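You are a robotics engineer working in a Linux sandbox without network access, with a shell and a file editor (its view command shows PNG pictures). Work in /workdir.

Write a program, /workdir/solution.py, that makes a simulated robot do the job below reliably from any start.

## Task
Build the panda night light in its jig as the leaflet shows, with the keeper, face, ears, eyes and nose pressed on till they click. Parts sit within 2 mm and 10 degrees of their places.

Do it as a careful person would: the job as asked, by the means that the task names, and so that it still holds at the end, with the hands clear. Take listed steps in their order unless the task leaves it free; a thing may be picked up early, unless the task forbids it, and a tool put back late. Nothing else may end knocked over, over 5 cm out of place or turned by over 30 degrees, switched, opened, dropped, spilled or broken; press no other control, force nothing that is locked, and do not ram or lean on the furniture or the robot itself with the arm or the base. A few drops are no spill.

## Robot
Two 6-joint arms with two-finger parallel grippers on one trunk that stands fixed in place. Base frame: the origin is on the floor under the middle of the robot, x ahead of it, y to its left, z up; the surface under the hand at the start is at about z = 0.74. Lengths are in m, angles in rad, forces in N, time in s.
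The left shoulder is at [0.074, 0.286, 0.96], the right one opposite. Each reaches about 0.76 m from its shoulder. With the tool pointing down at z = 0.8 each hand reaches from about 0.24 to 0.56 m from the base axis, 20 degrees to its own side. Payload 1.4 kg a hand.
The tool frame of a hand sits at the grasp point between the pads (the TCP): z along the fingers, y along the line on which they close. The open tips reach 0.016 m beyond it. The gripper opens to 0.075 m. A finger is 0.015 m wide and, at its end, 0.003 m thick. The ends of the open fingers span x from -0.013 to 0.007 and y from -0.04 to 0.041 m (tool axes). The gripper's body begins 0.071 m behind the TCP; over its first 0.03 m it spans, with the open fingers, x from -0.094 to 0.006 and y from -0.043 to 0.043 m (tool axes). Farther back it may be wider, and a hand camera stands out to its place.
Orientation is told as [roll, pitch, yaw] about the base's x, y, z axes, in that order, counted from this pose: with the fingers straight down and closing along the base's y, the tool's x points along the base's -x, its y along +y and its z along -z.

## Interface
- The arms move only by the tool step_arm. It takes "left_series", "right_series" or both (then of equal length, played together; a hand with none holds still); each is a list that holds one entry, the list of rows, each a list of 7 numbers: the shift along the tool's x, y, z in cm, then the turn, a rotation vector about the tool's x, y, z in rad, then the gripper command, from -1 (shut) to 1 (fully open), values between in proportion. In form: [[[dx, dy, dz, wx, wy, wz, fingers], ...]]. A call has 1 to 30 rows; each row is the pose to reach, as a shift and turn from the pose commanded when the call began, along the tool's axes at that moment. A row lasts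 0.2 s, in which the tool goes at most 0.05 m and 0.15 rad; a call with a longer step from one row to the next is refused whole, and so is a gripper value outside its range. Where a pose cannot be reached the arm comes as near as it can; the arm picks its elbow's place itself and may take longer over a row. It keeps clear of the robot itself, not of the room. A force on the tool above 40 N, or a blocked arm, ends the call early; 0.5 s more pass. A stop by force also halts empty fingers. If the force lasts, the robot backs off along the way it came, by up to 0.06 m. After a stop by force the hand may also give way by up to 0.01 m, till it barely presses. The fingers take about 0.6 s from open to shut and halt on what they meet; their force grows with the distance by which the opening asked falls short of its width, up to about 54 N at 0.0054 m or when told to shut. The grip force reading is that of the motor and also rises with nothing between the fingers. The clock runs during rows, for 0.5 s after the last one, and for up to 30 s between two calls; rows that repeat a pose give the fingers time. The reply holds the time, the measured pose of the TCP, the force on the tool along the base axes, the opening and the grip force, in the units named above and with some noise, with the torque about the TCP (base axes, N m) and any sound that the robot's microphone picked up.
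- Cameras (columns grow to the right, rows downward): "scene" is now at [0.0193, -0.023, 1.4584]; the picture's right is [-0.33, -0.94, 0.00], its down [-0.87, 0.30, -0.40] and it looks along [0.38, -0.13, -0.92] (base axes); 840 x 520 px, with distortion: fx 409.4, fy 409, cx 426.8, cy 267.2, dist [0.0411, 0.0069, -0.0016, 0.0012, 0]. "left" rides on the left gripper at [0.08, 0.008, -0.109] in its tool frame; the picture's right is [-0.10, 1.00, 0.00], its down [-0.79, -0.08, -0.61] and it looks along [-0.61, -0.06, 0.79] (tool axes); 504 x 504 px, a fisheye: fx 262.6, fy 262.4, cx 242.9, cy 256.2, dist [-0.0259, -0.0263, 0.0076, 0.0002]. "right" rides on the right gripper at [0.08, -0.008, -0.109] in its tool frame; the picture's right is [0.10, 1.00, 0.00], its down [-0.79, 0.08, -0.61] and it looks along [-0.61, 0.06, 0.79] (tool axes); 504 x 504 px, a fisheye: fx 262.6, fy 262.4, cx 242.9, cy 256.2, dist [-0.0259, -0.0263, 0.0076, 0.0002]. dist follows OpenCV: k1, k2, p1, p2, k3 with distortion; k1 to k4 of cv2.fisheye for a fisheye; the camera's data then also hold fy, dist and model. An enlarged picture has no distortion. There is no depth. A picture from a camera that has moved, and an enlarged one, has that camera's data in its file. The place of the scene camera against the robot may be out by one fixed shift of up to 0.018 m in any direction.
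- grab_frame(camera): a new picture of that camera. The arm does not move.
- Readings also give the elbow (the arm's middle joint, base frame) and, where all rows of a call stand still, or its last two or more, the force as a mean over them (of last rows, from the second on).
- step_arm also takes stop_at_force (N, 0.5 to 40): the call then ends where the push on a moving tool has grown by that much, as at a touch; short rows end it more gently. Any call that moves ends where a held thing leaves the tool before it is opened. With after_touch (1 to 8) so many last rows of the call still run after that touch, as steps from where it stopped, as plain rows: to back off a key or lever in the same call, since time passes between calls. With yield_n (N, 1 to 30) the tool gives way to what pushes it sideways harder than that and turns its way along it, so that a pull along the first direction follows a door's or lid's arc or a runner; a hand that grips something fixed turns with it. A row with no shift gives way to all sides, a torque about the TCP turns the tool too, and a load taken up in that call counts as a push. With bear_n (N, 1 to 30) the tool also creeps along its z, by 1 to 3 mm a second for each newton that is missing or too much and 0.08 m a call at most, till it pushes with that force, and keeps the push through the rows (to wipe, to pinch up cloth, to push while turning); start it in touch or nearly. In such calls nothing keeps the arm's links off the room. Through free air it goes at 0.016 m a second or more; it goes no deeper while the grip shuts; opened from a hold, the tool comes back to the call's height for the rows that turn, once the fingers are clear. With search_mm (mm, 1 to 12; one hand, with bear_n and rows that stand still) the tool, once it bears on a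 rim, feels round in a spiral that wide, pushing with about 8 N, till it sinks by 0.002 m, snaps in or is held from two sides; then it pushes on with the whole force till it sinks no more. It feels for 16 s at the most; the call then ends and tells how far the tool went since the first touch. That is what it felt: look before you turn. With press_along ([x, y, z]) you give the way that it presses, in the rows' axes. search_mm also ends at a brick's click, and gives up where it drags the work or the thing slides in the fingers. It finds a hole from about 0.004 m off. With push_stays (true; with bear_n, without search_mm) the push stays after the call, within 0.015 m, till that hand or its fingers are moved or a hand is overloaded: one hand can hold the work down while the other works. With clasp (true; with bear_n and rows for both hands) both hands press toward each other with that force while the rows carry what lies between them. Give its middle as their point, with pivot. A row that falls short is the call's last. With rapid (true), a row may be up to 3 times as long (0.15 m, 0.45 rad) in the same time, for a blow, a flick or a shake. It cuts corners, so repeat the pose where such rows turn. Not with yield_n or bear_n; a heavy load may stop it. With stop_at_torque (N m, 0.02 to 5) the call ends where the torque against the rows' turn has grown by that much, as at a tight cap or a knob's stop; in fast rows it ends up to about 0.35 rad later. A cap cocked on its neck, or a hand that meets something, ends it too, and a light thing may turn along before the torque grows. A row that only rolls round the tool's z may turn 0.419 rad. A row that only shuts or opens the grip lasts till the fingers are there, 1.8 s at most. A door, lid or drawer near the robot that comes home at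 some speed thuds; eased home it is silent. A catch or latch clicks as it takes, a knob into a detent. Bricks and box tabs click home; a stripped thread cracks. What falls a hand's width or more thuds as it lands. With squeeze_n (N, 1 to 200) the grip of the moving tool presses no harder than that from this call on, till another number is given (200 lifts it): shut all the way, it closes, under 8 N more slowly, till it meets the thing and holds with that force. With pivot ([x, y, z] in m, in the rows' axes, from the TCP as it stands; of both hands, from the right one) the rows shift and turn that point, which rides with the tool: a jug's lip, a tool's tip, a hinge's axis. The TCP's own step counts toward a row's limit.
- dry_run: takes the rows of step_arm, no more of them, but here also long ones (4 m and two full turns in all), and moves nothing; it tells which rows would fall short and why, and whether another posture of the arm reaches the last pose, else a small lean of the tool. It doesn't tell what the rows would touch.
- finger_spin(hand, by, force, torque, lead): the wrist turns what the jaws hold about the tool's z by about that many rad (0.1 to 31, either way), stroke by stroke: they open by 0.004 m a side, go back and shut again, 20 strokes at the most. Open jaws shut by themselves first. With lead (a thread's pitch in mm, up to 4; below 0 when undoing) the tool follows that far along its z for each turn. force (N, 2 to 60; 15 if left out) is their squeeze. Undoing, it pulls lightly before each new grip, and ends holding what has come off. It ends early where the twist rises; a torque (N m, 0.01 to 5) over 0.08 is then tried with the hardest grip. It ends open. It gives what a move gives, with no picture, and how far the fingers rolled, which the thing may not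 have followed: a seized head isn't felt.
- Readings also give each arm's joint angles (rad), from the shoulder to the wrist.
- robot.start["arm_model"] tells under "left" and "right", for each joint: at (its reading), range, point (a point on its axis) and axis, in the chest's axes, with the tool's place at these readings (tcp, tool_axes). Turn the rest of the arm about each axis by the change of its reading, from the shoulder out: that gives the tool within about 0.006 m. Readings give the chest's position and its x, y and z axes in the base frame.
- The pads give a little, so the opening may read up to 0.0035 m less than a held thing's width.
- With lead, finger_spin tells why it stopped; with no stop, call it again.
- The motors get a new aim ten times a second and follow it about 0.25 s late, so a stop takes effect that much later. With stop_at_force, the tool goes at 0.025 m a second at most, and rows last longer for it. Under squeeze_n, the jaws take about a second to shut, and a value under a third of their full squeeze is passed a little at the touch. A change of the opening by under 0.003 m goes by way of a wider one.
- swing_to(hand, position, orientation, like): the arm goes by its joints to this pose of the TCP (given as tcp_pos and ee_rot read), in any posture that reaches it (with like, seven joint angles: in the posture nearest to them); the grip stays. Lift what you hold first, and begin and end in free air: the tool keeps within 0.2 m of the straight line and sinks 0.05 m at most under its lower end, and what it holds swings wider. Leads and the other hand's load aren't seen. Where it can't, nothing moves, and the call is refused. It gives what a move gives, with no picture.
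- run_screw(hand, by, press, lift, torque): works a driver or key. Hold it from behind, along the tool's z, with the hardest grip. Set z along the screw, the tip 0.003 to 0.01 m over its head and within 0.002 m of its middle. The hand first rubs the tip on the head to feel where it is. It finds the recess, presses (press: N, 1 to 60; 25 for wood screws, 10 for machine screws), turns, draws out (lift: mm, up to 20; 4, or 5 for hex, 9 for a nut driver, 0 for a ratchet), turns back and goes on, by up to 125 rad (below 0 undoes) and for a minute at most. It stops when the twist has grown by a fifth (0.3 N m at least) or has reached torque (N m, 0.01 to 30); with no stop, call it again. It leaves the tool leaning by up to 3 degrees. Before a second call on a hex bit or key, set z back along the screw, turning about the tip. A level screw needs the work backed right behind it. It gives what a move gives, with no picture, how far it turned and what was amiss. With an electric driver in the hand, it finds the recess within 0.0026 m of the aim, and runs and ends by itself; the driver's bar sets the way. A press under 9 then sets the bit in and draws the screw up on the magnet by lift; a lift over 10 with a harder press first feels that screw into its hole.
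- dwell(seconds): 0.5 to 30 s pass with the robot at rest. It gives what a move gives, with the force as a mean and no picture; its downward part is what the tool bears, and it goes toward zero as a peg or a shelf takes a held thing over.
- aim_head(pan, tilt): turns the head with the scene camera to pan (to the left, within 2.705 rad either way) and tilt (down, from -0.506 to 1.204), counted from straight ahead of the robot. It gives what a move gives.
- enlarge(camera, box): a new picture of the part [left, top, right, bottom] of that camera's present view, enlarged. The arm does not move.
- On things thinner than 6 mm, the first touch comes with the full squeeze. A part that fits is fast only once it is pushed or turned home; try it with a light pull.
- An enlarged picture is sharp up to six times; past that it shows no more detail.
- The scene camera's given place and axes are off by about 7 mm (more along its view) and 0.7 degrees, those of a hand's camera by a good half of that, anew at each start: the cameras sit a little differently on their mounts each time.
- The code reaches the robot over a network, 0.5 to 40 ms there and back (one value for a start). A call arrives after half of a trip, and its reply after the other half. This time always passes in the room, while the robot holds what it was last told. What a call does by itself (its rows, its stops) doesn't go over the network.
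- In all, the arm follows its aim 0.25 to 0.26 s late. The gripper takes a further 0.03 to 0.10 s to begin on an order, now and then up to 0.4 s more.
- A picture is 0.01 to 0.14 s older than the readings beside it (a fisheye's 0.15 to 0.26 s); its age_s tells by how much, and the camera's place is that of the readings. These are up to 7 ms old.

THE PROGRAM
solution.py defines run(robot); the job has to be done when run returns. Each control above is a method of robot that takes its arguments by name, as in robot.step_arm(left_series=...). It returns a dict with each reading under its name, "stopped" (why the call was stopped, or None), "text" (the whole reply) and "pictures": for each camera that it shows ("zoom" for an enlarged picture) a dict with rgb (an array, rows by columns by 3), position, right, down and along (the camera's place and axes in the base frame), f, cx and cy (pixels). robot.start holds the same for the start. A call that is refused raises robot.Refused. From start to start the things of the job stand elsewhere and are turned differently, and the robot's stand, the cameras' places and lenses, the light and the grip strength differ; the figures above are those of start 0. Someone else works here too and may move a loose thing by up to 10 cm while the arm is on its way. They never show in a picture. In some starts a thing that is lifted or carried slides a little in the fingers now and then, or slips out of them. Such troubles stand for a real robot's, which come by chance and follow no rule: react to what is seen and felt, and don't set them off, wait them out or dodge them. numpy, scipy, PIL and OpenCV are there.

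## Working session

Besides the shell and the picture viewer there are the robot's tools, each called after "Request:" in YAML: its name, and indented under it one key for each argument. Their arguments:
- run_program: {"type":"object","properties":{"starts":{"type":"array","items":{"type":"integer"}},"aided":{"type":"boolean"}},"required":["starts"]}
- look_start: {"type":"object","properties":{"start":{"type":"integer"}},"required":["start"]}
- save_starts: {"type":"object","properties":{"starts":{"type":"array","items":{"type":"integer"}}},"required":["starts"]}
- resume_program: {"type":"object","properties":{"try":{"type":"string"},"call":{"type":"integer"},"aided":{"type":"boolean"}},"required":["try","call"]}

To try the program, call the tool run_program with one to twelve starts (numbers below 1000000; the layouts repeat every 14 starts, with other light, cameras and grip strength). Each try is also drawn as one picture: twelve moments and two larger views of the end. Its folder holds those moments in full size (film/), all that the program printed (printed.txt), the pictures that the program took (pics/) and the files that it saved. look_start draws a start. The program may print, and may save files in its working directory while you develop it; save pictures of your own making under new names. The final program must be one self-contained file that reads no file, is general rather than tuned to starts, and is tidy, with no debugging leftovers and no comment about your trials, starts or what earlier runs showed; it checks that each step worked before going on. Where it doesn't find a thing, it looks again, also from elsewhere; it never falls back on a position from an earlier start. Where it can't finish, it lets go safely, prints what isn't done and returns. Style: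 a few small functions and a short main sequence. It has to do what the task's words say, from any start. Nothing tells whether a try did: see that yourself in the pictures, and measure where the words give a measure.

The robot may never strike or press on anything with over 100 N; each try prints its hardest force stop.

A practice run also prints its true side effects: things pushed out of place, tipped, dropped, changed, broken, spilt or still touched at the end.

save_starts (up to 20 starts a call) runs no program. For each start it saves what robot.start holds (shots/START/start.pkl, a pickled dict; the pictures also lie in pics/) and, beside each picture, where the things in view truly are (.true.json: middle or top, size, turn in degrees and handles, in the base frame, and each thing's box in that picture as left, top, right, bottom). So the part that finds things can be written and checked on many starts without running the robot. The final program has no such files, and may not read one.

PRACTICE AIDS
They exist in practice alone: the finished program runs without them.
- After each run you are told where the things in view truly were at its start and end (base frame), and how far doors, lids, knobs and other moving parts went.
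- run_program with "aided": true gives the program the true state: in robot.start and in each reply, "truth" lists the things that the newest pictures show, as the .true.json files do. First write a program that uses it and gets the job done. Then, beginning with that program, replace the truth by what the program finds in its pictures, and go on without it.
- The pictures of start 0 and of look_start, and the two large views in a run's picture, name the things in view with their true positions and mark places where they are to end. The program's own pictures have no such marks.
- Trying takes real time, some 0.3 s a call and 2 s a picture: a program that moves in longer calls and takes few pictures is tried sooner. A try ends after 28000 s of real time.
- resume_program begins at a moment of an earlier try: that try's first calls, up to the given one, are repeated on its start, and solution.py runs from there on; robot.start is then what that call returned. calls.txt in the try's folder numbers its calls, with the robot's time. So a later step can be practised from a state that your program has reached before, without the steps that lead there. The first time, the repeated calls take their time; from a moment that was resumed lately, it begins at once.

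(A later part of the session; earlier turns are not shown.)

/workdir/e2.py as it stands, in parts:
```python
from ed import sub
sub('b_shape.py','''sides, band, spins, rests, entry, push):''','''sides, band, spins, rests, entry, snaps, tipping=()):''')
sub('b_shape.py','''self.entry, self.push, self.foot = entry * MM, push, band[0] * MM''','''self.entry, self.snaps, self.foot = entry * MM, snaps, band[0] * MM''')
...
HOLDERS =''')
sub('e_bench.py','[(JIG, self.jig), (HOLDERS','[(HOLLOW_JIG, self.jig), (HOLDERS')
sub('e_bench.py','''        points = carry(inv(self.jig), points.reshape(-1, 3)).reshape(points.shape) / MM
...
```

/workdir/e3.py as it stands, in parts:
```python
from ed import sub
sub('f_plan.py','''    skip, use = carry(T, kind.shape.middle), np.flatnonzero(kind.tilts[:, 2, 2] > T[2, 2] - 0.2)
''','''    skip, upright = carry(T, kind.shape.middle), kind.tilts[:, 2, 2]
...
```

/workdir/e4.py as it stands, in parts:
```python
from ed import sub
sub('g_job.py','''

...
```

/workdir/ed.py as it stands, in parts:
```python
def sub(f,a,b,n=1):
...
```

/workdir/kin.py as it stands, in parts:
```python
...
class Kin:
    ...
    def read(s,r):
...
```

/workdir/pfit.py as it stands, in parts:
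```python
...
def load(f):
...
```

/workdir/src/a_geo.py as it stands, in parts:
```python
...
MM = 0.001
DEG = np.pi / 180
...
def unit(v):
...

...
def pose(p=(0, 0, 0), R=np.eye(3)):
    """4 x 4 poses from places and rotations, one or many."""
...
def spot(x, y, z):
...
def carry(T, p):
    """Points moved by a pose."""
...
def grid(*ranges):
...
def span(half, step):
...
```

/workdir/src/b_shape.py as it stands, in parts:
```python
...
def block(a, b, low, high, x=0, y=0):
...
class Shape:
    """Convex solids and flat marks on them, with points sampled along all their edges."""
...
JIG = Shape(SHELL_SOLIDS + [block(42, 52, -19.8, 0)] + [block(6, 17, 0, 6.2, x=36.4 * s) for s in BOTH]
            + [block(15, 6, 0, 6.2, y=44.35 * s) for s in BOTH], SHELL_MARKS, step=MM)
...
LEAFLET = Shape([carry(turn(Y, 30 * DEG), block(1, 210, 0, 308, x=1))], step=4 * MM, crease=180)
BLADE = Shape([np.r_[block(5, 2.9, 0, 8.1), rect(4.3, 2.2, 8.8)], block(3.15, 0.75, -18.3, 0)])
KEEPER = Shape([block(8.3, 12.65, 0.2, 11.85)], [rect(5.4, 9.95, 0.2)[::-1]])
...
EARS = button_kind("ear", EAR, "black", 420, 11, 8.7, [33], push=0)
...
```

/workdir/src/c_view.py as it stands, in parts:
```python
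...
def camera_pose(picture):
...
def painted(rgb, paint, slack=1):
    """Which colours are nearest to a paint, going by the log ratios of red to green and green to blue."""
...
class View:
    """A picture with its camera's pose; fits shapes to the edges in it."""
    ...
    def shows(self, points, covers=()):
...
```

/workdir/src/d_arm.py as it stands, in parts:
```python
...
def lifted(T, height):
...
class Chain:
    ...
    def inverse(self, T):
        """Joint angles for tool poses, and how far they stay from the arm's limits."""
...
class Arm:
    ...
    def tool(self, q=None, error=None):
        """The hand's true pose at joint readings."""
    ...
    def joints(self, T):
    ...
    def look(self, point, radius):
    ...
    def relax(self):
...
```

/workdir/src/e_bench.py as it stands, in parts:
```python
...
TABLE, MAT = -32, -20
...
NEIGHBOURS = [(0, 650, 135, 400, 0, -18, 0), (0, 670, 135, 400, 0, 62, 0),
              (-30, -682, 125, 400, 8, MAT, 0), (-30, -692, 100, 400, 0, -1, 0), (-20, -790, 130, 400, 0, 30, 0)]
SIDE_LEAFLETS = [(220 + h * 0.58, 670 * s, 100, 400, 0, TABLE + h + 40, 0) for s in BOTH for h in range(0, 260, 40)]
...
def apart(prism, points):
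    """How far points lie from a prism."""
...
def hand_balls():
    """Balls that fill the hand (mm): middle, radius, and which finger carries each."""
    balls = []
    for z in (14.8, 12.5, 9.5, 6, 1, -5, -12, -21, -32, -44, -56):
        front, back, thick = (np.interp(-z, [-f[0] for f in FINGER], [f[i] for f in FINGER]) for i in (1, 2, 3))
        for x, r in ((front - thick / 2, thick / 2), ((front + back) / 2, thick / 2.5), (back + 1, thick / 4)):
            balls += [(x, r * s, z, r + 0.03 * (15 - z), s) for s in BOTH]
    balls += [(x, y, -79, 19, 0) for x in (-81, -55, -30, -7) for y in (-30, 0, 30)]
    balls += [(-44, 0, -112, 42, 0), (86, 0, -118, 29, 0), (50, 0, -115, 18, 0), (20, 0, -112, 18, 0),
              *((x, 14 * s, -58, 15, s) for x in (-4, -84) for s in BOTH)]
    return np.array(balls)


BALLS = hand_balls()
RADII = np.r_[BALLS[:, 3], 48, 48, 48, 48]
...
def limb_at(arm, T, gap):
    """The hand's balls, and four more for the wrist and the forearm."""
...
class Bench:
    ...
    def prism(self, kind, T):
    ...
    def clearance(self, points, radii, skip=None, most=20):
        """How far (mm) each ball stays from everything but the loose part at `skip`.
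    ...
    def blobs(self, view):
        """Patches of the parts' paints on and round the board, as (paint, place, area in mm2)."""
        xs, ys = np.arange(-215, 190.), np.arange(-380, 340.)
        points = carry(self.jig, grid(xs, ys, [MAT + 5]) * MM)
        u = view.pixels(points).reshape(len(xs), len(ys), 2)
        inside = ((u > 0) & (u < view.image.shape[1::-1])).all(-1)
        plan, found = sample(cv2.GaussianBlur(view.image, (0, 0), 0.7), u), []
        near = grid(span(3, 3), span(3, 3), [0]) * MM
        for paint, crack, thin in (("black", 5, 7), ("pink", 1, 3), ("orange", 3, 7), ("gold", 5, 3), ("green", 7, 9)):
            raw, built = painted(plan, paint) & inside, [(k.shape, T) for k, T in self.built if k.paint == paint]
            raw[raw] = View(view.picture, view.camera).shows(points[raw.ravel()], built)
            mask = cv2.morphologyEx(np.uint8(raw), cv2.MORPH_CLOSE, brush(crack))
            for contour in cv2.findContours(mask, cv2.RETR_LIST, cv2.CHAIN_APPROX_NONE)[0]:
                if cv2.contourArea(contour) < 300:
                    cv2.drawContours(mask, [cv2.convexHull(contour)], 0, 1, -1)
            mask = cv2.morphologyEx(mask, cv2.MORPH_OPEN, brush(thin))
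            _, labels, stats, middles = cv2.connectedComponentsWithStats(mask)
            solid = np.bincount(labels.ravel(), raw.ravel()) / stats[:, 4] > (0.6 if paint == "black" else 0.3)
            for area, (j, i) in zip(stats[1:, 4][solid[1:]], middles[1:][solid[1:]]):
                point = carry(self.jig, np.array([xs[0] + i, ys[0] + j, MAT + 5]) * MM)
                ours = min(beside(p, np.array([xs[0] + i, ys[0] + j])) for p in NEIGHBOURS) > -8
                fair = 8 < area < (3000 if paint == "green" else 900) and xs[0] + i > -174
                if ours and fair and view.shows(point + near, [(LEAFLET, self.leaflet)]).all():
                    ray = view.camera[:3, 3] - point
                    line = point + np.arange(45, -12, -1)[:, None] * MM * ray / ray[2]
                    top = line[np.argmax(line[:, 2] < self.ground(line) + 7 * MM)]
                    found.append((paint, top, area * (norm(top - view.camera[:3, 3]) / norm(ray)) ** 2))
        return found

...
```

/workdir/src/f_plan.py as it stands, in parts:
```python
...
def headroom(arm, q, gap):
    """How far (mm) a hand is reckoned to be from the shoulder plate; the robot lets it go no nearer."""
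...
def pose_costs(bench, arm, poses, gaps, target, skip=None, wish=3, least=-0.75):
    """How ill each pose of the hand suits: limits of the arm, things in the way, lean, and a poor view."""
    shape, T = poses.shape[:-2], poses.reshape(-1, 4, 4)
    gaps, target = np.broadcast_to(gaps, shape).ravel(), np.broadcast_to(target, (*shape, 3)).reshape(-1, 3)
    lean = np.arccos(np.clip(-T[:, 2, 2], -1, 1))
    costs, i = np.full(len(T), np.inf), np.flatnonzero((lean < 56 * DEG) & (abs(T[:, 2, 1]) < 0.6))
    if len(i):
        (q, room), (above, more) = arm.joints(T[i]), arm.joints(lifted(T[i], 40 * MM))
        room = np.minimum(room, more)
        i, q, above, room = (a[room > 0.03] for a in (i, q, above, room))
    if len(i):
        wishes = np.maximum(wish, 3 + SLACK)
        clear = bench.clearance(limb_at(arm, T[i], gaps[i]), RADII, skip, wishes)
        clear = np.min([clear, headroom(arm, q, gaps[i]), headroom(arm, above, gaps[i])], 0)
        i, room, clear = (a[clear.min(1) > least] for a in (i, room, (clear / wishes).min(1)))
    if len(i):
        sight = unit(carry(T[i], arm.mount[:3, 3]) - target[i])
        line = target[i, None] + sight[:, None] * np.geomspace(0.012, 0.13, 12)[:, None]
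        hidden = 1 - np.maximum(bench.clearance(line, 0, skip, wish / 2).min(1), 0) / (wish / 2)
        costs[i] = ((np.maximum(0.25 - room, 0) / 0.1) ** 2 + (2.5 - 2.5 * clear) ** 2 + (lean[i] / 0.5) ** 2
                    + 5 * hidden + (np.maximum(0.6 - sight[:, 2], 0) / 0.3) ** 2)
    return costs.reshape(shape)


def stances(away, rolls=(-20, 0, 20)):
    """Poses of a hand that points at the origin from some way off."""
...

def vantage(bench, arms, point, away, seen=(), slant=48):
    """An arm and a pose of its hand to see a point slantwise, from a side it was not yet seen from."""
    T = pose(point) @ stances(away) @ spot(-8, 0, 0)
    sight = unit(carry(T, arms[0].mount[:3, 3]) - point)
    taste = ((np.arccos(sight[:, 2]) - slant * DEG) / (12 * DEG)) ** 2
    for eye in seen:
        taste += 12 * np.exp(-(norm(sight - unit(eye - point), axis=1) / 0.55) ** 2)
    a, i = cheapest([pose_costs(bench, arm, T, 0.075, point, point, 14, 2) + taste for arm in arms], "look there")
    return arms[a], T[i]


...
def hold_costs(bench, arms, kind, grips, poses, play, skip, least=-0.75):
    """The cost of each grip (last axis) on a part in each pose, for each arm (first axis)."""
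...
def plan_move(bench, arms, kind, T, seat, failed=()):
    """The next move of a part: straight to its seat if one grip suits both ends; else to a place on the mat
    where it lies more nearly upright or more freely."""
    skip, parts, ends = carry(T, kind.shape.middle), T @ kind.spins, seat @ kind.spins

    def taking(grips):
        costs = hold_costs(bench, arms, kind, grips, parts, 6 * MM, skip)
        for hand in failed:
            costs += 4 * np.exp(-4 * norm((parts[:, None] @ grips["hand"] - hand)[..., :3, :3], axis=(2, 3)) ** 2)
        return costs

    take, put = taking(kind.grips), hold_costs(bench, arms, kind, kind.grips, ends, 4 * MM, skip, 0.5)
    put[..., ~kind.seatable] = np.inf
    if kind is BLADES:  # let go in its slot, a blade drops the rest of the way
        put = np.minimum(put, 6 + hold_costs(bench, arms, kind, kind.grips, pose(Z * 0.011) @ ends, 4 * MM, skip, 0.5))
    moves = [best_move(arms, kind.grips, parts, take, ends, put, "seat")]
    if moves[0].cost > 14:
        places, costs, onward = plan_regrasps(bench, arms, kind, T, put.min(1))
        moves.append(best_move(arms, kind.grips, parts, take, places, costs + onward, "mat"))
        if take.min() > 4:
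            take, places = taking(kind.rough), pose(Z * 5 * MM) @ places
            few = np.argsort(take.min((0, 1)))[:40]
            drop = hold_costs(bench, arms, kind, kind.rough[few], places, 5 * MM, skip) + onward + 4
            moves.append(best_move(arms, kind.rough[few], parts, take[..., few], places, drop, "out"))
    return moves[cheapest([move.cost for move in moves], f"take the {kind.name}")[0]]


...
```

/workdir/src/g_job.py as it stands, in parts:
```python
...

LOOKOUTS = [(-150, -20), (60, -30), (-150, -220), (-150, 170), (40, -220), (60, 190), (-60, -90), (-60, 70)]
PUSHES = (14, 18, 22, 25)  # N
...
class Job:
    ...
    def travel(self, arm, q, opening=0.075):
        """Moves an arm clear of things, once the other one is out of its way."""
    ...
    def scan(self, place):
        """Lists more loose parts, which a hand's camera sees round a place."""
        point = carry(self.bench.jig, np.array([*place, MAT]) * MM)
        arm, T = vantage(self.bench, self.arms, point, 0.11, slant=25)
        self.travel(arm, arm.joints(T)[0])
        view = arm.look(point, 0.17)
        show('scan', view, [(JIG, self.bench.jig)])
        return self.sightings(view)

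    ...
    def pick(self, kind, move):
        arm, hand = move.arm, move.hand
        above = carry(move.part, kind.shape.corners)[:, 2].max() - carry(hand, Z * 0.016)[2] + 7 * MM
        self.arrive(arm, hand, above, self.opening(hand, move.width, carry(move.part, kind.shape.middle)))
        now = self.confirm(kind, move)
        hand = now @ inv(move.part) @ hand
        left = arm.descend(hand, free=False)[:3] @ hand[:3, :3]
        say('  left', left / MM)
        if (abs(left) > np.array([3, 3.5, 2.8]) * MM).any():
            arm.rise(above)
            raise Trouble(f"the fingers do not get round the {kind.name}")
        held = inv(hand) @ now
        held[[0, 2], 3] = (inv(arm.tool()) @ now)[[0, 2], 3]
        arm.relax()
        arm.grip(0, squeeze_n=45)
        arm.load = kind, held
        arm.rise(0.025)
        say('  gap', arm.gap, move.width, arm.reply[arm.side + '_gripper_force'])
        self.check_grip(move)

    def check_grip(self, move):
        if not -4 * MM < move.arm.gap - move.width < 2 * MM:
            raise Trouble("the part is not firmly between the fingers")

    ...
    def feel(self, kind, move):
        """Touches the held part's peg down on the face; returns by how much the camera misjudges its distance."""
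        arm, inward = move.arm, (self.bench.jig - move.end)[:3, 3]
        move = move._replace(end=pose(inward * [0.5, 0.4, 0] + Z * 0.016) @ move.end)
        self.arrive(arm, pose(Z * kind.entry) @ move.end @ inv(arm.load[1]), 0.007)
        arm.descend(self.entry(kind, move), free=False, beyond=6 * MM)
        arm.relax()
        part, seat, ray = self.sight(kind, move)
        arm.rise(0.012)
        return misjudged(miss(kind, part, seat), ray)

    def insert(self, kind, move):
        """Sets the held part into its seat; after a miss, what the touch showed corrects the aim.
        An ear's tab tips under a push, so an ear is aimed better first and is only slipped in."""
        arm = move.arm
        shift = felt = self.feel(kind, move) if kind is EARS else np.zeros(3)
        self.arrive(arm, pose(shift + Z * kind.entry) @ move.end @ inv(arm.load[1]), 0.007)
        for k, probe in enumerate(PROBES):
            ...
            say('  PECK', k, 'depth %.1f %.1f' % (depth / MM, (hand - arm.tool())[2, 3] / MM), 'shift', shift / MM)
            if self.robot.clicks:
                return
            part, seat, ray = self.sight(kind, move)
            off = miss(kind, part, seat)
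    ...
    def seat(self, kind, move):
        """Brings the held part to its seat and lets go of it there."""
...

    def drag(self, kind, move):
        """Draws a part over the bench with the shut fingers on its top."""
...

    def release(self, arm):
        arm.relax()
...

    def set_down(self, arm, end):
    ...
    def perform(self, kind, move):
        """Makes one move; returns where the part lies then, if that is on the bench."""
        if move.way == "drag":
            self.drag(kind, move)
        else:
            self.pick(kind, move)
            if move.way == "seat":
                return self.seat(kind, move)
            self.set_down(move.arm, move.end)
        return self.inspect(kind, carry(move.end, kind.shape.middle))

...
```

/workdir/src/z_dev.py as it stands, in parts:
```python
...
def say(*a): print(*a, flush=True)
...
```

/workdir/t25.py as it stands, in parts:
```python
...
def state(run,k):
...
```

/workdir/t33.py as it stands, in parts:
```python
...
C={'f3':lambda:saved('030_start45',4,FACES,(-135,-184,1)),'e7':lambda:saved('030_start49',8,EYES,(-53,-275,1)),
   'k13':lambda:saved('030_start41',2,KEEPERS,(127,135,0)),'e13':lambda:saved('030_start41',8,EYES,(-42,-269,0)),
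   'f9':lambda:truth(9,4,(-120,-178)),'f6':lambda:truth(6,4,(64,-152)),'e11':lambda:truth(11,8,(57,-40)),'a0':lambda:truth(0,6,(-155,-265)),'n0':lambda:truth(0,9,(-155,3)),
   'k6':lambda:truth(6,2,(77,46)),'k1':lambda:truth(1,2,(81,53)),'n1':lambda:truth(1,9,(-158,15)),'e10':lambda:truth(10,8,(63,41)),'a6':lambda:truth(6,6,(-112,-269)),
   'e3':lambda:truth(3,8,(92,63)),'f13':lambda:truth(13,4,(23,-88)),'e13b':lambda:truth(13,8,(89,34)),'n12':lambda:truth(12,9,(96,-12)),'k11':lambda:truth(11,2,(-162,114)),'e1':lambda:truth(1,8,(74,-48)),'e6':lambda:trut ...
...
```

```bash
cd /workdir && cat > t34.py <<'EOF'
from t33 import *
def why(name,least=-8,top=6):
    B,arms,others,kind,T,k=C[name](); B.loose=[B.prism(*p) for p in others+[(kind,T)]]; skip=carry(T,kind.shape.middle)
    print(name,'leaflet',(inv(B.jig)@B.leaflet)[:2,3]/MM)
    for gname in('grips','rough'):
      G=getattr(kind,gname); H=((T@kind.spins)[:,None]@G['hand']); gi=np.broadcast_to(np.arange(len(G)),H.shape[:2]).ravel(); H=H.reshape(-1,4,4); rows=[]
      for arm in arms:
        q,room=arm.joints(H); ok=(room>0)&(H[:,2,2]<-.5); Hh,g,q,room=H[ok],gi[ok],q[ok],room[ok]
        if not ok.any(): continue
        gap=G['width'][g]+6*MM; c=B.clearance(limb_at(arm,Hh,gap),RADII,skip,20); h=np.minimum(headroom(arm,q,gap),headroom(arm,arm.joints(lifted(Hh,.04))[0],gap)); r2=arm.joints(lifted(Hh,.04))[1]
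        m=np.minimum(c,h).min(1)
        for i in np.argsort(-(np.minimum(m,3)+np.minimum(np.minimum(room,r2)-.04,0)*100))[:top]:
            b=np.r_[BALLS,np.zeros((4,5))]
            print(' ',gname,arm.side[0],'lean %.0f'%(np.arccos(-Hh[i,2,2])/DEG),'z',Hh[i,:3,2],'x',Hh[i,:3,0],'room %.2f %.2f'%(room[i],r2[i]),'clear %.1f'%c[i].min(),b[c[i].argmin(),[0,2]],'head %.0f'%h[i].min(),b[h[i].argmin(),[0,2]],'hold %.2f'%G['hold'][g[i]])
for n in sys.argv[1:]: why(n,top=2)
EOF
python3 t34.py a0 e11
```

```text
a0 leaflet [160.   0.]
  grips l lean 52 z [-0.4  -0.69 -0.61] x [ 0.3   0.53 -0.79] room 0.23 0.23 clear -23.0 [  86. -118.] head -25 [-84. -58.] hold 0.33
  grips l lean 52 z [-0.4  -0.69 -0.61] x [ 0.3   0.53 -0.79] room 0.22 0.22 clear -24.2 [  86. -118.] head -25 [-84. -58.] hold 0.67
  grips r lean 23 z [-0.37 -0.1  -0.92] x [-0.89 -0.24  0.38] room 0.59 0.61 clear 1.7 [-2.63  9.5 ] head -3 [  50. -115.] hold 0.50
  grips r lean 23 z [-0.37 -0.1  -0.92] x [-0.89 -0.24  0.38] room 0.60 0.62 clear 1.7 [-2.63  9.5 ] head -3 [  86. -118.] hold 0.50
  rough l lean 48 z [-0.24 -0.71 -0.66] x [-0.24  0.71 -0.66] room 0.20 0.16 clear -7.0 [ -4. -58.] head -13 [ -4. -58.] hold 0.33
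  rough l lean 48 z [-0.24 -0.71 -0.66] x [-0.24  0.71 -0.66] room 0.19 0.15 clear -7.6 [ -4. -58.] head -14 [ -4. -58.] hold 0.33
  rough r lean 23 z [-0.37 -0.1  -0.92] x [-0.89 -0.24  0.38] room 0.59 0.61 clear 1.7 [-2.63  9.5 ] head -3 [  50. -115.] hold 0.50
  rough r lean 23 z [-0.37 -0.1  -0.92] x [-0.89 -0.24  0.38] room 0.60 0.62 clear 1.7 [-2.63  9.5 ] head -3 [  86. -118.] hold 0.50
e11 leaflet [160.   0.]
  grips l lean 38 z [ 0.58 -0.18 -0.79] x [-0.76  0.23 -0.61] room 0.26 0.24 clear -2.8 [  1.72 -21.  ] head 247 [0. 0.] hold 0.33
  grips l lean 38 z [ 0.58 -0.18 -0.79] x [-0.76  0.23 -0.61] room 0.26 0.24 clear -2.8 [ -0.22 -32.  ] head 247 [0. 0.] hold 0.33
  grips r lean 45 z [ 0.21  0.68 -0.71] x [-0.21 -0.68 -0.71] room 0.17 0.14 clear -2.0 [-15.88 -21.  ] head 278 [0. 0.] hold 0.33
  grips r lean 45 z [ 0.21  0.68 -0.71] x [-0.21 -0.68 -0.71] room 0.17 0.15 clear -2.5 [4.16 1.  ] head 277 [0. 0.] hold 0.33
  rough l lean 30 z [ 0.37 -0.33 -0.87] x [-0.93 -0.1  -0.36] room 0.05 0.05 clear -1.2 [ 4.21 14.8 ] head 270 [  86. -118.] hold 0.50
  rough l lean 30 z [ 0.37 -0.33 -0.87] x [-0.93 -0.1  -0.36] room 0.06 0.06 clear -1.5 [  1.72 -21.  ] head 269 [  86. -118.] hold 0.33
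  rough r lean 30 z [ 0.46  0.19 -0.87] x [-0.85  0.4  -0.36] room 0.12 0.16 clear -1.6 [  1.72 -21.  ] head 262 [  86. -118.] hold 0.50
  rough r lean 45 z [ 0.21  0.68 -0.71] x [-0.21 -0.68 -0.71] room 0.17 0.14 clear -2.0 [-15.88 -21.  ] head 278 [0. 0.] hold 0.33
```

```bash
cd /workdir && cat > t35.py <<'EOF'
from t32 import *
# fit camera ball on the probe data
b=h.argmin(1)-len(RADII); P=(62,0,100,440,0,870,0)
for name,sel,c0 in(('cam',(b==-11)|(b==-10),[86,-8,-118,20]),('wrist',b==-4,[-44,0,-166,30])):
    sel=sel&(h.min(1)<-5)
    f=lambda p:apart(P,carry(T[sel],p[:3]*MM)/MM)-p[3]
    r=least_squares(f,np.array(c0,float),loss='soft_l1'); print(name,r.x,np.percentile(r.fun,[0,10,50,90,100]), 'fixed',np.percentile(f(np.array(c0,float)),[0,10,50,90,100]))
EOF
python3 t35.py; cat > t36.py <<'EOF'
from t33 import *
for k in (0,4,5,7):
    B,arms,others,kind,T,_=C['e11'](); B.built=B.built[:k]; B.loose=[B.prism(*p) for p in others+[(kind,T)]]; skip=carry(T,kind.shape.middle)
    for G in(kind.grips,kind.rough):
        c=hold_costs(B,arms,kind,G,T@kind.spins,6*MM,skip); a,i,g=np.unravel_index(c.argmin(),c.shape); H=T@kind.spins[i]@G['hand'][g]
        print(k,'%.1f'%c.min(),arms[a].side,H[:3,2],H[:3,0],G['hold'][g],arms[a].joints(H))
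EOF
python3 t36.py
```

```text
Counter({"the arm would meet the robot's body": 299, 'the arm would meet the other arm': 101, 'every row is in reach': 40})
cam [  81.09   -6.85 -118.35   17.47] [-9.92 -6.33 -0.01  5.82 12.54] fixed [-16.38 -12.14  -4.27   0.32   9.37]
wrist [ -22.86   13.92 -184.46   42.32] [-13.48  -7.19   0.32   0.79   1.14] fixed [-9.45 -5.32 -1.18  8.15 11.3 ]
0 13.2 left [ 0.58 -0.18 -0.79] [-0.76  0.23 -0.61] 0.5 (array([0.53, 1.11, 1.04, 0.35, 1.71, 0.19]), array(0.25))
0 13.2 left [ 0.58 -0.18 -0.79] [-0.76  0.23 -0.61] 0.5 (array([0.53, 1.11, 1.04, 0.35, 1.71, 0.19]), array(0.25))
4 13.2 left [ 0.58 -0.18 -0.79] [-0.76  0.23 -0.61] 0.5 (array([0.53, 1.11, 1.04, 0.35, 1.71, 0.19]), array(0.25))
4 13.2 left [ 0.58 -0.18 -0.79] [-0.76  0.23 -0.61] 0.5 (array([0.53, 1.11, 1.04, 0.35, 1.71, 0.19]), array(0.25))
5 14.5 left [ 0.58 -0.18 -0.79] [-0.76  0.23 -0.61] 0.5 (array([0.53, 1.11, 1.04, 0.35, 1.71, 0.19]), array(0.25))
5 14.5 left [ 0.58 -0.18 -0.79] [-0.76  0.23 -0.61] 0.5 (array([0.53, 1.11, 1.04, 0.35, 1.71, 0.19]), array(0.25))
7 inf left [0.12 0.06 0.99] [ 0.88  0.47 -0.13] 1.0 (array([ 0.6 ,  2.06,  0.54, -1.54,  1.69, -1.08]), array(-1.04))
7 inf left [0.12 0.06 0.99] [ 0.88  0.47 -0.13] 1.0 (array([ 0.6 ,  2.06,  0.54, -1.54,  1.69, -1.08]), array(-1.04))
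```

```bash
cd /workdir && cat > t36.py <<'EOF'
from t33 import *
for k in (5,8):
    B,arms,others,kind,T,_=C['e11'](); B.built=B.built[:k]; B.loose=[B.prism(*p) for p in others+[(kind,T)]]; skip=carry(T,kind.shape.middle)
    G=kind.rough
    for play in (6,4):
      c=hold_costs(B,arms,kind,G,T@kind.spins,play*MM,skip,-3)
      for a in (0,1):
        for n in np.argsort(c[a].ravel())[:2]:
          i,g=np.unravel_index(n,c[a].shape); H=T@kind.spins[i]@G['hand'][g]; arm=arms[a]
          cl=B.clearance(limb_at(arm,H[None],G['width'][g]+play*MM),RADII,skip,20)[0]; s=unit(carry(H,arm.mount[:3,3])-skip); hid=B.clearance(skip+Z*.002+s*np.geomspace(.012,.13,12)[:,None],0,skip).min()
          print(k,play,arm.side[0],'%.1f'%c[a,i,g],H[:3,2],H[:3,0],'hold %.2f'%G['hold'][g],'room %.2f'%arm.joints(H)[1],'clear %.1f'%cl.min(),np.r_[BALLS,np.zeros((4,5))][cl.argmin(),[0,2]],'sight',s,'%.0f'%hid)
EOF
python3 t36.py
```

```text
5 6 l 14.5 [ 0.58 -0.18 -0.79] [-0.76  0.23 -0.61] hold 0.50 room 0.25 clear 0.2 [ -2.33 -44.  ] sight [-0.87  0.33  0.36] -17
5 6 l 16.5 [ 0.58 -0.18 -0.79] [-0.76  0.23 -0.61] hold 0.83 room 0.24 clear -1.7 [ -2.33 -44.  ] sight [-0.88  0.33  0.33] -17
5 6 r 15.9 [ 0.39  0.3  -0.87] [-0.92  0.16 -0.36] hold 0.33 room 0.05 clear 0.9 [ 4.21 14.8 ] sight [-0.82 -0.22  0.52] 1
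5 6 r 15.9 [ 0.46  0.19 -0.87] [-0.85  0.4  -0.36] hold 0.33 room 0.13 clear 0.9 [ 4.21 14.8 ] sight [-0.85  0.    0.52] -3
5 4 l 14.6 [ 0.58 -0.18 -0.79] [-0.76  0.23 -0.61] hold 0.50 room 0.25 clear 0.1 [ -2.33 -44.  ] sight [-0.87  0.33  0.36] -17
5 4 l 16.7 [ 0.58 -0.18 -0.79] [-0.76  0.23 -0.61] hold 0.83 room 0.24 clear -1.9 [ -2.33 -44.  ] sight [-0.88  0.33  0.33] -17
5 4 r 15.0 [ 0.39  0.3  -0.87] [-0.92  0.16 -0.36] hold 0.33 room 0.05 clear 1.3 [ 4.21 14.8 ] sight [-0.82 -0.22  0.52] 1
5 4 r 17.2 [ 0.41  0.53 -0.75] [-0.8  -0.19 -0.57] hold 0.42 room 0.23 clear -1.8 [  3.3 -12. ] sight [-0.75 -0.59  0.3 ] 1
8 6 l 20.2 [ 0.58 -0.18 -0.79] [-0.76  0.23 -0.61] hold 0.50 room 0.25 clear -2.9 [ -0.22 -32.  ] sight [-0.87  0.33  0.36] -17
8 6 l 23.8 [ 0.37 -0.33 -0.87] [-0.93 -0.1  -0.36] hold 0.50 room 0.05 clear -1.2 [ 4.21 14.8 ] sight [-0.81  0.27  0.52] -8
8 6 r 21.2 [ 0.46  0.19 -0.87] [-0.85  0.4  -0.36] hold 0.50 room 0.12 clear -1.6 [  1.72 -21.  ] sight [-0.86  0.01  0.52] -6
8 6 r 25.0 [ 0.21  0.68 -0.71] [-0.21 -0.68 -0.71] hold 0.75 room 0.17 clear -2.9 [ 3.8 -5. ] sight [-0.23 -0.95  0.22] 12
8 4 l 21.8 [ 0.37 -0.33 -0.87] [-0.93 -0.1  -0.36] hold 0.50 room 0.05 clear -0.9 [ 4.21 14.8 ] sight [-0.81  0.27  0.52] -8
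8 4 l 26.1 [ 0.37 -0.33 -0.87] [-0.93 -0.1  -0.36] hold 0.33 room 0.06 clear -2.1 [  1.72 -21.  ] sight [-0.8   0.27  0.53] -8
8 4 r 19.8 [ 0.46  0.19 -0.87] [-0.85  0.4  -0.36] hold 0.50 room 0.12 clear -2.0 [  1.72 -21.  ] sight [-0.86  0.01  0.52] -6
8 4 r 21.1 [ 0.21  0.68 -0.71] [-0.21 -0.68 -0.71] hold 0.33 room 0.17 clear -1.4 [-15.88 -21.  ] sight [-0.23 -0.94  0.24] 12
```

```bash
cd /workdir && cat > /tmp/e.py <<'EOF'
from ed import sub
sub('e_bench.py','(86, 0, -118, 29, 0), (50, 0, -115, 18, 0), (20, 0, -112, 18, 0)','(83, 0, -118, 25, 0), (50, 0, -115, 13, 0), (20, 0, -112, 16, 0)')
sub('f_plan.py','''        hidden = 1 - np.maximum(bench.clearance(line, 0, skip, wish / 2).min(1), 0) / (wish / 2)
''','''        hidden = 1 - np.maximum(bench.clearance(line, 0, skip, wish / 2).min(1) / (wish / 2), -1.5)
''')
sub('f_plan.py','''    def taking(grips):
        costs = hold_costs(bench, arms, kind, grips, parts, 6 * MM, skip)
''','''    def taking(grips, play=6 * MM, least=-0.75):
        costs = hold_costs(bench, arms, kind, grips, parts, play, skip, least)
''')
sub('f_plan.py','''            take, places = taking(kind.rough), pose(Z * 5 * MM) @ places
''','''            take, places = taking(kind.rough), pose(Z * 5 * MM) @ places
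            if take.min() > 20:  # there is no room to spare, so the fingers may graze what stands round
                take = taking(kind.rough, 4 * MM, -3.5)
''')
s=open('src/g_job.py').read()
a=s.index('    def drag('); b=s.index('    def release(')
s=s[:a]+s[b:]
open('src/g_job.py','w').write(s)
sub('g_job.py','''        if move.way == "drag":
            self.drag(kind, move)
        else:
            self.pick(kind, move)
            if move.way == "seat":
                return self.seat(kind, move)
            self.set_down(move.arm, move.end)
''','''        self.pick(kind, move)
        if move.way == "seat":
            return self.seat(kind, move)
        self.set_down(move.arm, move.end)
''')
sub('g_job.py','''        if not -4 * MM < move.arm.gap - move.width < 2 * MM:
''','''        least = move.width / 2 if move.way == "out" else move.width - 4 * MM
        if not least < move.arm.gap < move.width + (4 if move.way == "out" else 2) * MM:
''')
sub('g_job.py','''        arm, inward = move.arm, (self.bench.jig - move.end)[:3, 3]
        move = move._replace(end=pose(inward * [0.5, 0.4, 0] + Z * 0.016) @ move.end)
''','''        arm, jig = move.arm, self.bench.jig
        flat = np.clip(carry(inv(jig), move.end[:3, 3]) / MM - 7.5 * X, (-18, -20, 30.4), (16, 20, 30.4))
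        move = move._replace(end=pose(carry(jig, flat * MM), move.end[:3, :3]))
''')
sub('g_job.py','''        An ear's tab tips under a push, so an ear is aimed better first and is only slipped in."""''','''        An ear's tab tips under a push, so an ear is only slipped in."""''')
sub('g_job.py','''self.feel(kind, move) if kind is EARS else''','''self.feel(kind, move) if kind.round else''')
sub('g_job.py','''            arm.relax()
            say('  PECK', k,''','''            snapped = self.robot.clicks
            arm.relax()
            say('  PECK', k,''')
sub('g_job.py','''            if self.robot.clicks:
                return
            part, seat, ray''','''            if snapped or self.robot.clicks:
                return
            part, seat, ray''')
EOF
PYTHONPATH=. python3 /tmp/e.py && ./build.sh src/z_dev.py src/x_run.py && (python3 t33.py a0 e11 e3 f13 e13b n12 & python3 t33.py  n0 k11 e1 e6 k9 f11; wait)
```

```text
n0 r seat 14 take6 lean23 w12 roll0 >1 3s | r seat 18 take10 lean22 w12 roll-0 >1 18s
k11 l seat 4 take0 lean8 w17 roll0 >1 0s | l seat 4 take0 lean8 w17 roll0 >1 0s
e1 r seat 5 take0 lean15 w16 roll0 >1 2s | r seat 5 take0 lean15 w16 roll-0 >1 2s
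e6 r seat 2 take0 lean1 w16 roll0 >1 1s | r seat 2 take0 lean1 w16 roll0 >1 1s
k9 l seat 1 take0 lean8 w17 roll0 >1 0s | l seat 1 take0 lean8 w17 roll-0 >1 0s
f11 r mat 13 take1 lean23 w60 roll0 >1 2s | r mat 13 take1 lean23 w60 roll-0 >1 2s
a0 r mat 51 take16 lean23 w22 roll0 >179 43s | r mat 53 take18 lean22 w22 roll0 >179 38s
e11 r out 41 takeinf lean38 w16 roll0 >1 6s | r out 45 takeinf lean45 w16 roll0 >1 6s
e3 r mat 32 take7 lean45 w16 roll0 >97 32s | r mat 32 take7 lean45 w16 roll-0 >97 29s
f13 r seat 14 take7 lean38 w60 roll0 >1 0s | r seat 15 take8 lean38 w60 roll-0 >1 3s
e13b l mat 30 take12 lean38 w16 roll0 >1 5s | l mat 28 take10 lean45 w16 roll0 >1 5s
n12 r mat 22 take7 lean38 w12 roll0 >1 5s | r mat 22 take7 lean38 w12 roll-0 >1 4s
```

```bash
cd /workdir && cat > t36.py <<'EOF'
from t33 import *
for name in sys.argv[1:]:
    B,arms,others,kind,T,_=C[name](); B.loose=[B.prism(*p) for p in others+[(kind,T)]]; skip=carry(T,kind.shape.middle)
    G=kind.rough; c=hold_costs(B,arms,kind,G,T@kind.spins,6*MM,skip,-3); done=[]
    for n in np.argsort(c.ravel()):
          a,i,g=np.unravel_index(n,c.shape); H=T@kind.spins[i]@G['hand'][g]; arm=arms[a]
          if any(norm(H[:3,:3]-D[:3,:3])<.6 for D in done): continue
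          done.append(H); gap=G['width'][g]+6*MM
          cl=B.clearance(limb_at(arm,H[None],gap),RADII,skip,20)[0]; s=unit(carry(H,arm.mount[:3,3])-skip); hid=B.clearance(skip+Z*.002+s*np.geomspace(.012,.13,12)[:,None],0,skip).min()
          print(name,arm.side[0],'%.1f'%c[a,i,g],H[:3,2],H[:3,0],'w%.0f hold %.2f'%(G['width'][g]/MM,G['hold'][g]),'room %.2f'%arm.joints(H)[1],'clear %.1f'%cl.min(),np.r_[BALLS,np.zeros((4,5))][cl.argmin(),[0,2]],'head %.0f'%headroom(arm,arm.joints(H)[0],gap).min(),'hid %.0f'%hid)
          if len(done)>3 or np.isinf(c[a,i,g]): break
EOF
python3 t36.py a0 n0 e13b
```

```text
a0 r 11.2 [-0.33 -0.19 -0.92] [-0.8  -0.46  0.38] w22 hold 0.50 room 0.57 clear 0.9 [-5.68 14.8 ] head -3 hid 3
a0 r inf [ 0.34 -0.25 -0.91] [-0.91 -0.34 -0.24] w24 hold 0.83 room -0.04 clear -55.0 [  83. -118.] head -61 hid -56
n0 r 8.2 [-0.32 -0.21 -0.92] [-0.77 -0.52  0.38] w12 hold 0.42 room 0.58 clear 2.2 [-13.06   6.  ] head 0 hid 4
n0 l 11.8 [-0.29  0.25 -0.92] [-0.7   0.61  0.38] w12 hold 0.67 room 0.23 clear -0.7 [-17.18   1.  ] head 0 hid 6
n0 l 12.9 [-0.51 -0.43 -0.75] [ 0.16  0.8  -0.57] w14 hold 0.42 room 0.69 clear -0.2 [ 4.21 14.8 ] head -1 hid 7
n0 r 12.9 [-0.36  0.03 -0.93] [-0.39 -0.91  0.12] w14 hold 0.50 room 0.69 clear 0.6 [-17.18   1.  ] head -1 hid 19
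e13b l 10.4 [ 0.34 -0.37 -0.87] [-0.08 -0.93  0.36] w18 hold 0.67 room 0.13 clear -0.7 [ -4. -58.] head 270 hid 20
e13b l 11.8 [ 0.33 -0.51 -0.79] [-0.43  0.67 -0.61] w16 hold 0.75 room 0.08 clear 1.3 [ 4.21 14.8 ] head 290 hid 12
e13b l 12.6 [ 0.54 -0.28 -0.79] [-0.71  0.36 -0.61] w16 hold 0.50 room 0.17 clear -1.7 [ -4. -58.] head 269 hid 7
e13b l 17.3 [ 0.3  -0.59 -0.75] [ 0.17  0.8  -0.57] w18 hold 0.42 room 0.22 clear -1.2 [-30.25 -44.  ] head 267 hid 13
```

```bash
cd /workdir && cat > /tmp/e.py <<'EOF'
from ed import sub
sub('b_shape.py','''BLADE = Shape(''','''HAND = Shape([block(57, 70, -250, 22, x=-43)], step=100 * MM)
SHOULDERS = Shape([block(108, 450, -30, 6)], step=100 * MM)
BLADE = Shape(''')
sub('e_bench.py','''        near = grid(span(3, 3), span(3, 3), [0]) * MM
''','''        blinds = [(LEAFLET, self.leaflet), (SHOULDERS, self.jig @ spot(*self.plate[:2], self.plate[5]))]
''')
sub('e_bench.py','''            raw[raw] = View(view.picture, view.camera).shows(points[raw.ravel()], built)
''','''            raw[raw] = view.shows(points[raw.ravel()], built + blinds)
''')
sub('e_bench.py','''        inside = ((u > 0) & (u < view.image.shape[1::-1])).all(-1)
''','''        steep = unit(view.camera[:3, 3] - points)[:, 2].reshape(u.shape[:2]) > 0.6
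''')
sub('e_bench.py','painted(plan, paint) & inside','painted(plan, paint) & steep')
sub('e_bench.py','''for p in NEIGHBOURS) > -8
''','''for p in NEIGHBOURS + SIDE_LEAFLETS) > -8
''')
sub('e_bench.py','''                if ours and fair and view.shows(point + near, [(LEAFLET, self.leaflet)]).all():
''','''                if ours and fair:
''')
sub('f_plan.py','''def vantage(bench, arms, point, away, seen=(), slant=48):''','''def vantage(bench, arms, point, away, seen=(), slant=48, ahead=8):''')
sub('f_plan.py','''stances(away) @ spot(-8, 0, 0)''','''stances(away) @ spot(-ahead, 0, 0)''')
sub('f_plan.py','''        sight = unit(carry(T[i], arm.mount[:3, 3]) - target[i])
        line = target[i, None] + sight[:, None] * np.geomspace(0.012, 0.13, 12)[:, None]
''','''        ray = carry(T[i], arm.mount[:3, 3]) - target[i]
        sight, line = unit(ray), target[i, None] + ray[:, None] * np.geomspace(0.08, 0.9, 12)[:, None]
''')
sub('g_job.py','''        arm, T = vantage(self.bench, self.arms, point, 0.11, slant=25)
        self.travel(arm, arm.joints(T)[0])
        view = arm.look(point, 0.17)
''','''        arm, T = vantage(self.bench, self.arms, point, 0.12, slant=12, ahead=52)
        self.travel(arm, arm.joints(T)[0])
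        view = arm.look(point, 0.17)
        view.covers = [(HAND, arm.tool())]
''')
sub('g_job.py','''LOOKOUTS = [(-150, -20), (60, -30), (-150, -220), (-150, 170), (40, -220), (60, 190), (-60, -90), (-60, 70)]''','''LOOKOUTS = [(-150, -20), (80, -20), (-150, -220), (80, -190), (-150, 170), (80, 170), (-40, -230), (-50, 0)]''')
EOF
PYTHONPATH=. python3 /tmp/e.py && ./build.sh src/z_dev.py src/x_run.py && cat > t37.py <<'EOF'
from t25 import *
import re
for run,k in(('030_start28',6),('030_start41',7)):
    B,arms=state(run,k)
    for place in LOOKOUTS:
        point=carry(B.jig,np.array([*place,MAT])*MM)
        try: arm,T=vantage(B,arms,point,.12,slant=12,ahead=52)
        except Trouble: print(place,'NO'); continue
        lens=arm.lens; v=View(lens,T@arm.mount,[(HAND,T)]); P=point+grid(span(.1,.01),span(.1,.01),[0]); P=P[norm(P-point,axis=1)<.1]; P=P[carry(inv(B.jig),P)[:,0]>-.175]
        blinds=[(LEAFLET,B.leaflet),(SHOULDERS,B.jig@spot(*B.plate[:2],B.plate[5])),(JIG,B.jig)]
        print(place,arm.side,'cam',(carry(inv(B.jig),v.camera[:3,3])/MM).round(),'x',T[:3,0],'seen %.2f'%v.shows(P,blinds).mean(),v.shows(point[None],blinds))
B,arms=state('030_start28',6)
for f in sorted(glob.glob('runs/030_start28/*scan.pkl'))[:9]:
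    pic,cam,_=pickle.load(open(f,'rb'))
    a=min(arms,key=lambda a:norm(a.tool(a.chain.inverse(camera_pose(pic)@inv(a.told_mount))[0])@a.mount-cam))
    print(f[-13:],*[f"{p}{(carry(inv(B.jig), q)[:2] / MM).round().astype(int).tolist()}{a:.0f}" for p, q, a in B.blobs(View(pic,cam,[(HAND,cam@inv(a.mount))])) if a>25])
EOF
python3 t37.py
```

```text
(-150, -20) left cam [-172.  -13.  202.] x [-1.  0.  0.] seen 0.77 [ True]
(80, -20) right cam [ 59.  34. 207.] x [-0.26  0.96 -0.13] seen 0.74 [ True]
(-150, -220) right cam [-174. -205.  212.] x [-0.71  0.71  0.  ] seen 0.78 [ True]
(80, -190) right cam [  73. -133.  207.] x [-0.    0.99 -0.13] seen 0.99 [ True]
(-150, 170) left cam [-161.  190.  202.] x [-0.71  0.71  0.  ] seen 0.96 [ True]
(80, 170) left cam [121. 201. 197.] x [ 0.7   0.7  -0.13] seen 0.96 [ True]
(-40, -230) right cam [ -32. -173.  207.] x [ 0.26  0.96 -0.13] seen 0.99 [ True]
(-50, 0) left cam [-101.    7.  197.] x [-0.99  0.   -0.13] seen 0.68 [ True]
(-150, -20) right cam [-181.   25.  201.] x [-0.5   0.86 -0.13] seen 0.98 [ True]
(80, -20) right cam [  1. -43. 192.] x [-0.26  0.96  0.13] seen 0.71 [ True]
(-150, -220) right cam [-154. -166.  201.] x [-0.    0.99 -0.13] seen 1.00 [ True]
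(80, -190) right cam [  -2. -192.  192.] x [-0.    0.99  0.13] seen 0.92 [ True]
(-150, 170) left cam [-116.  210.  206.] x [ 0.5   0.86 -0.13] seen 1.00 [ True]
(80, 170) left cam [ 16. 200. 201.] x [0.5  0.86 0.13] seen 0.93 [ True]
(-40, -230) right cam [  -9. -275.  201.] x [ 0.5  -0.86 -0.13] seen 0.99 [ True]
(-50, 0) right cam [-77.  22. 205.] x [ 0.84 -0.48  0.26] seen 0.63 [ True]
v036_scan.pkl black[-142, -1]60 black[-141, -19]37 pink[-159, 3]124
v047_scan.pkl black[-183, 12]250 black[-155, 2]86 black[-112, -1]221 black[-93, -57]227 pink[-163, 2]185
v052_scan.pkl black[-143, 79]60 pink[-158, 3]131
v058_scan.pkl black[-111, -1]220 black[-93, -57]233 pink[-163, 2]181
v061_scan.pkl black[-161, -239]37 black[-138, -239]161 pink[-159, 2]125
v067_scan.pkl black[-178, 13]84 black[-153, 5]36 black[-111, 1]218 black[-92, -55]212 pink[-162, 3]183
v068_scan.pkl black[-142, -189]443 black[-133, -223]191
v071_scan.pkl black[-133, 256]375 black[-102, 0]185 black[-84, -55]252 pink[-155, 3]147
v074_scan.pkl black[-144, -233]184 black[-118, -233]91
```

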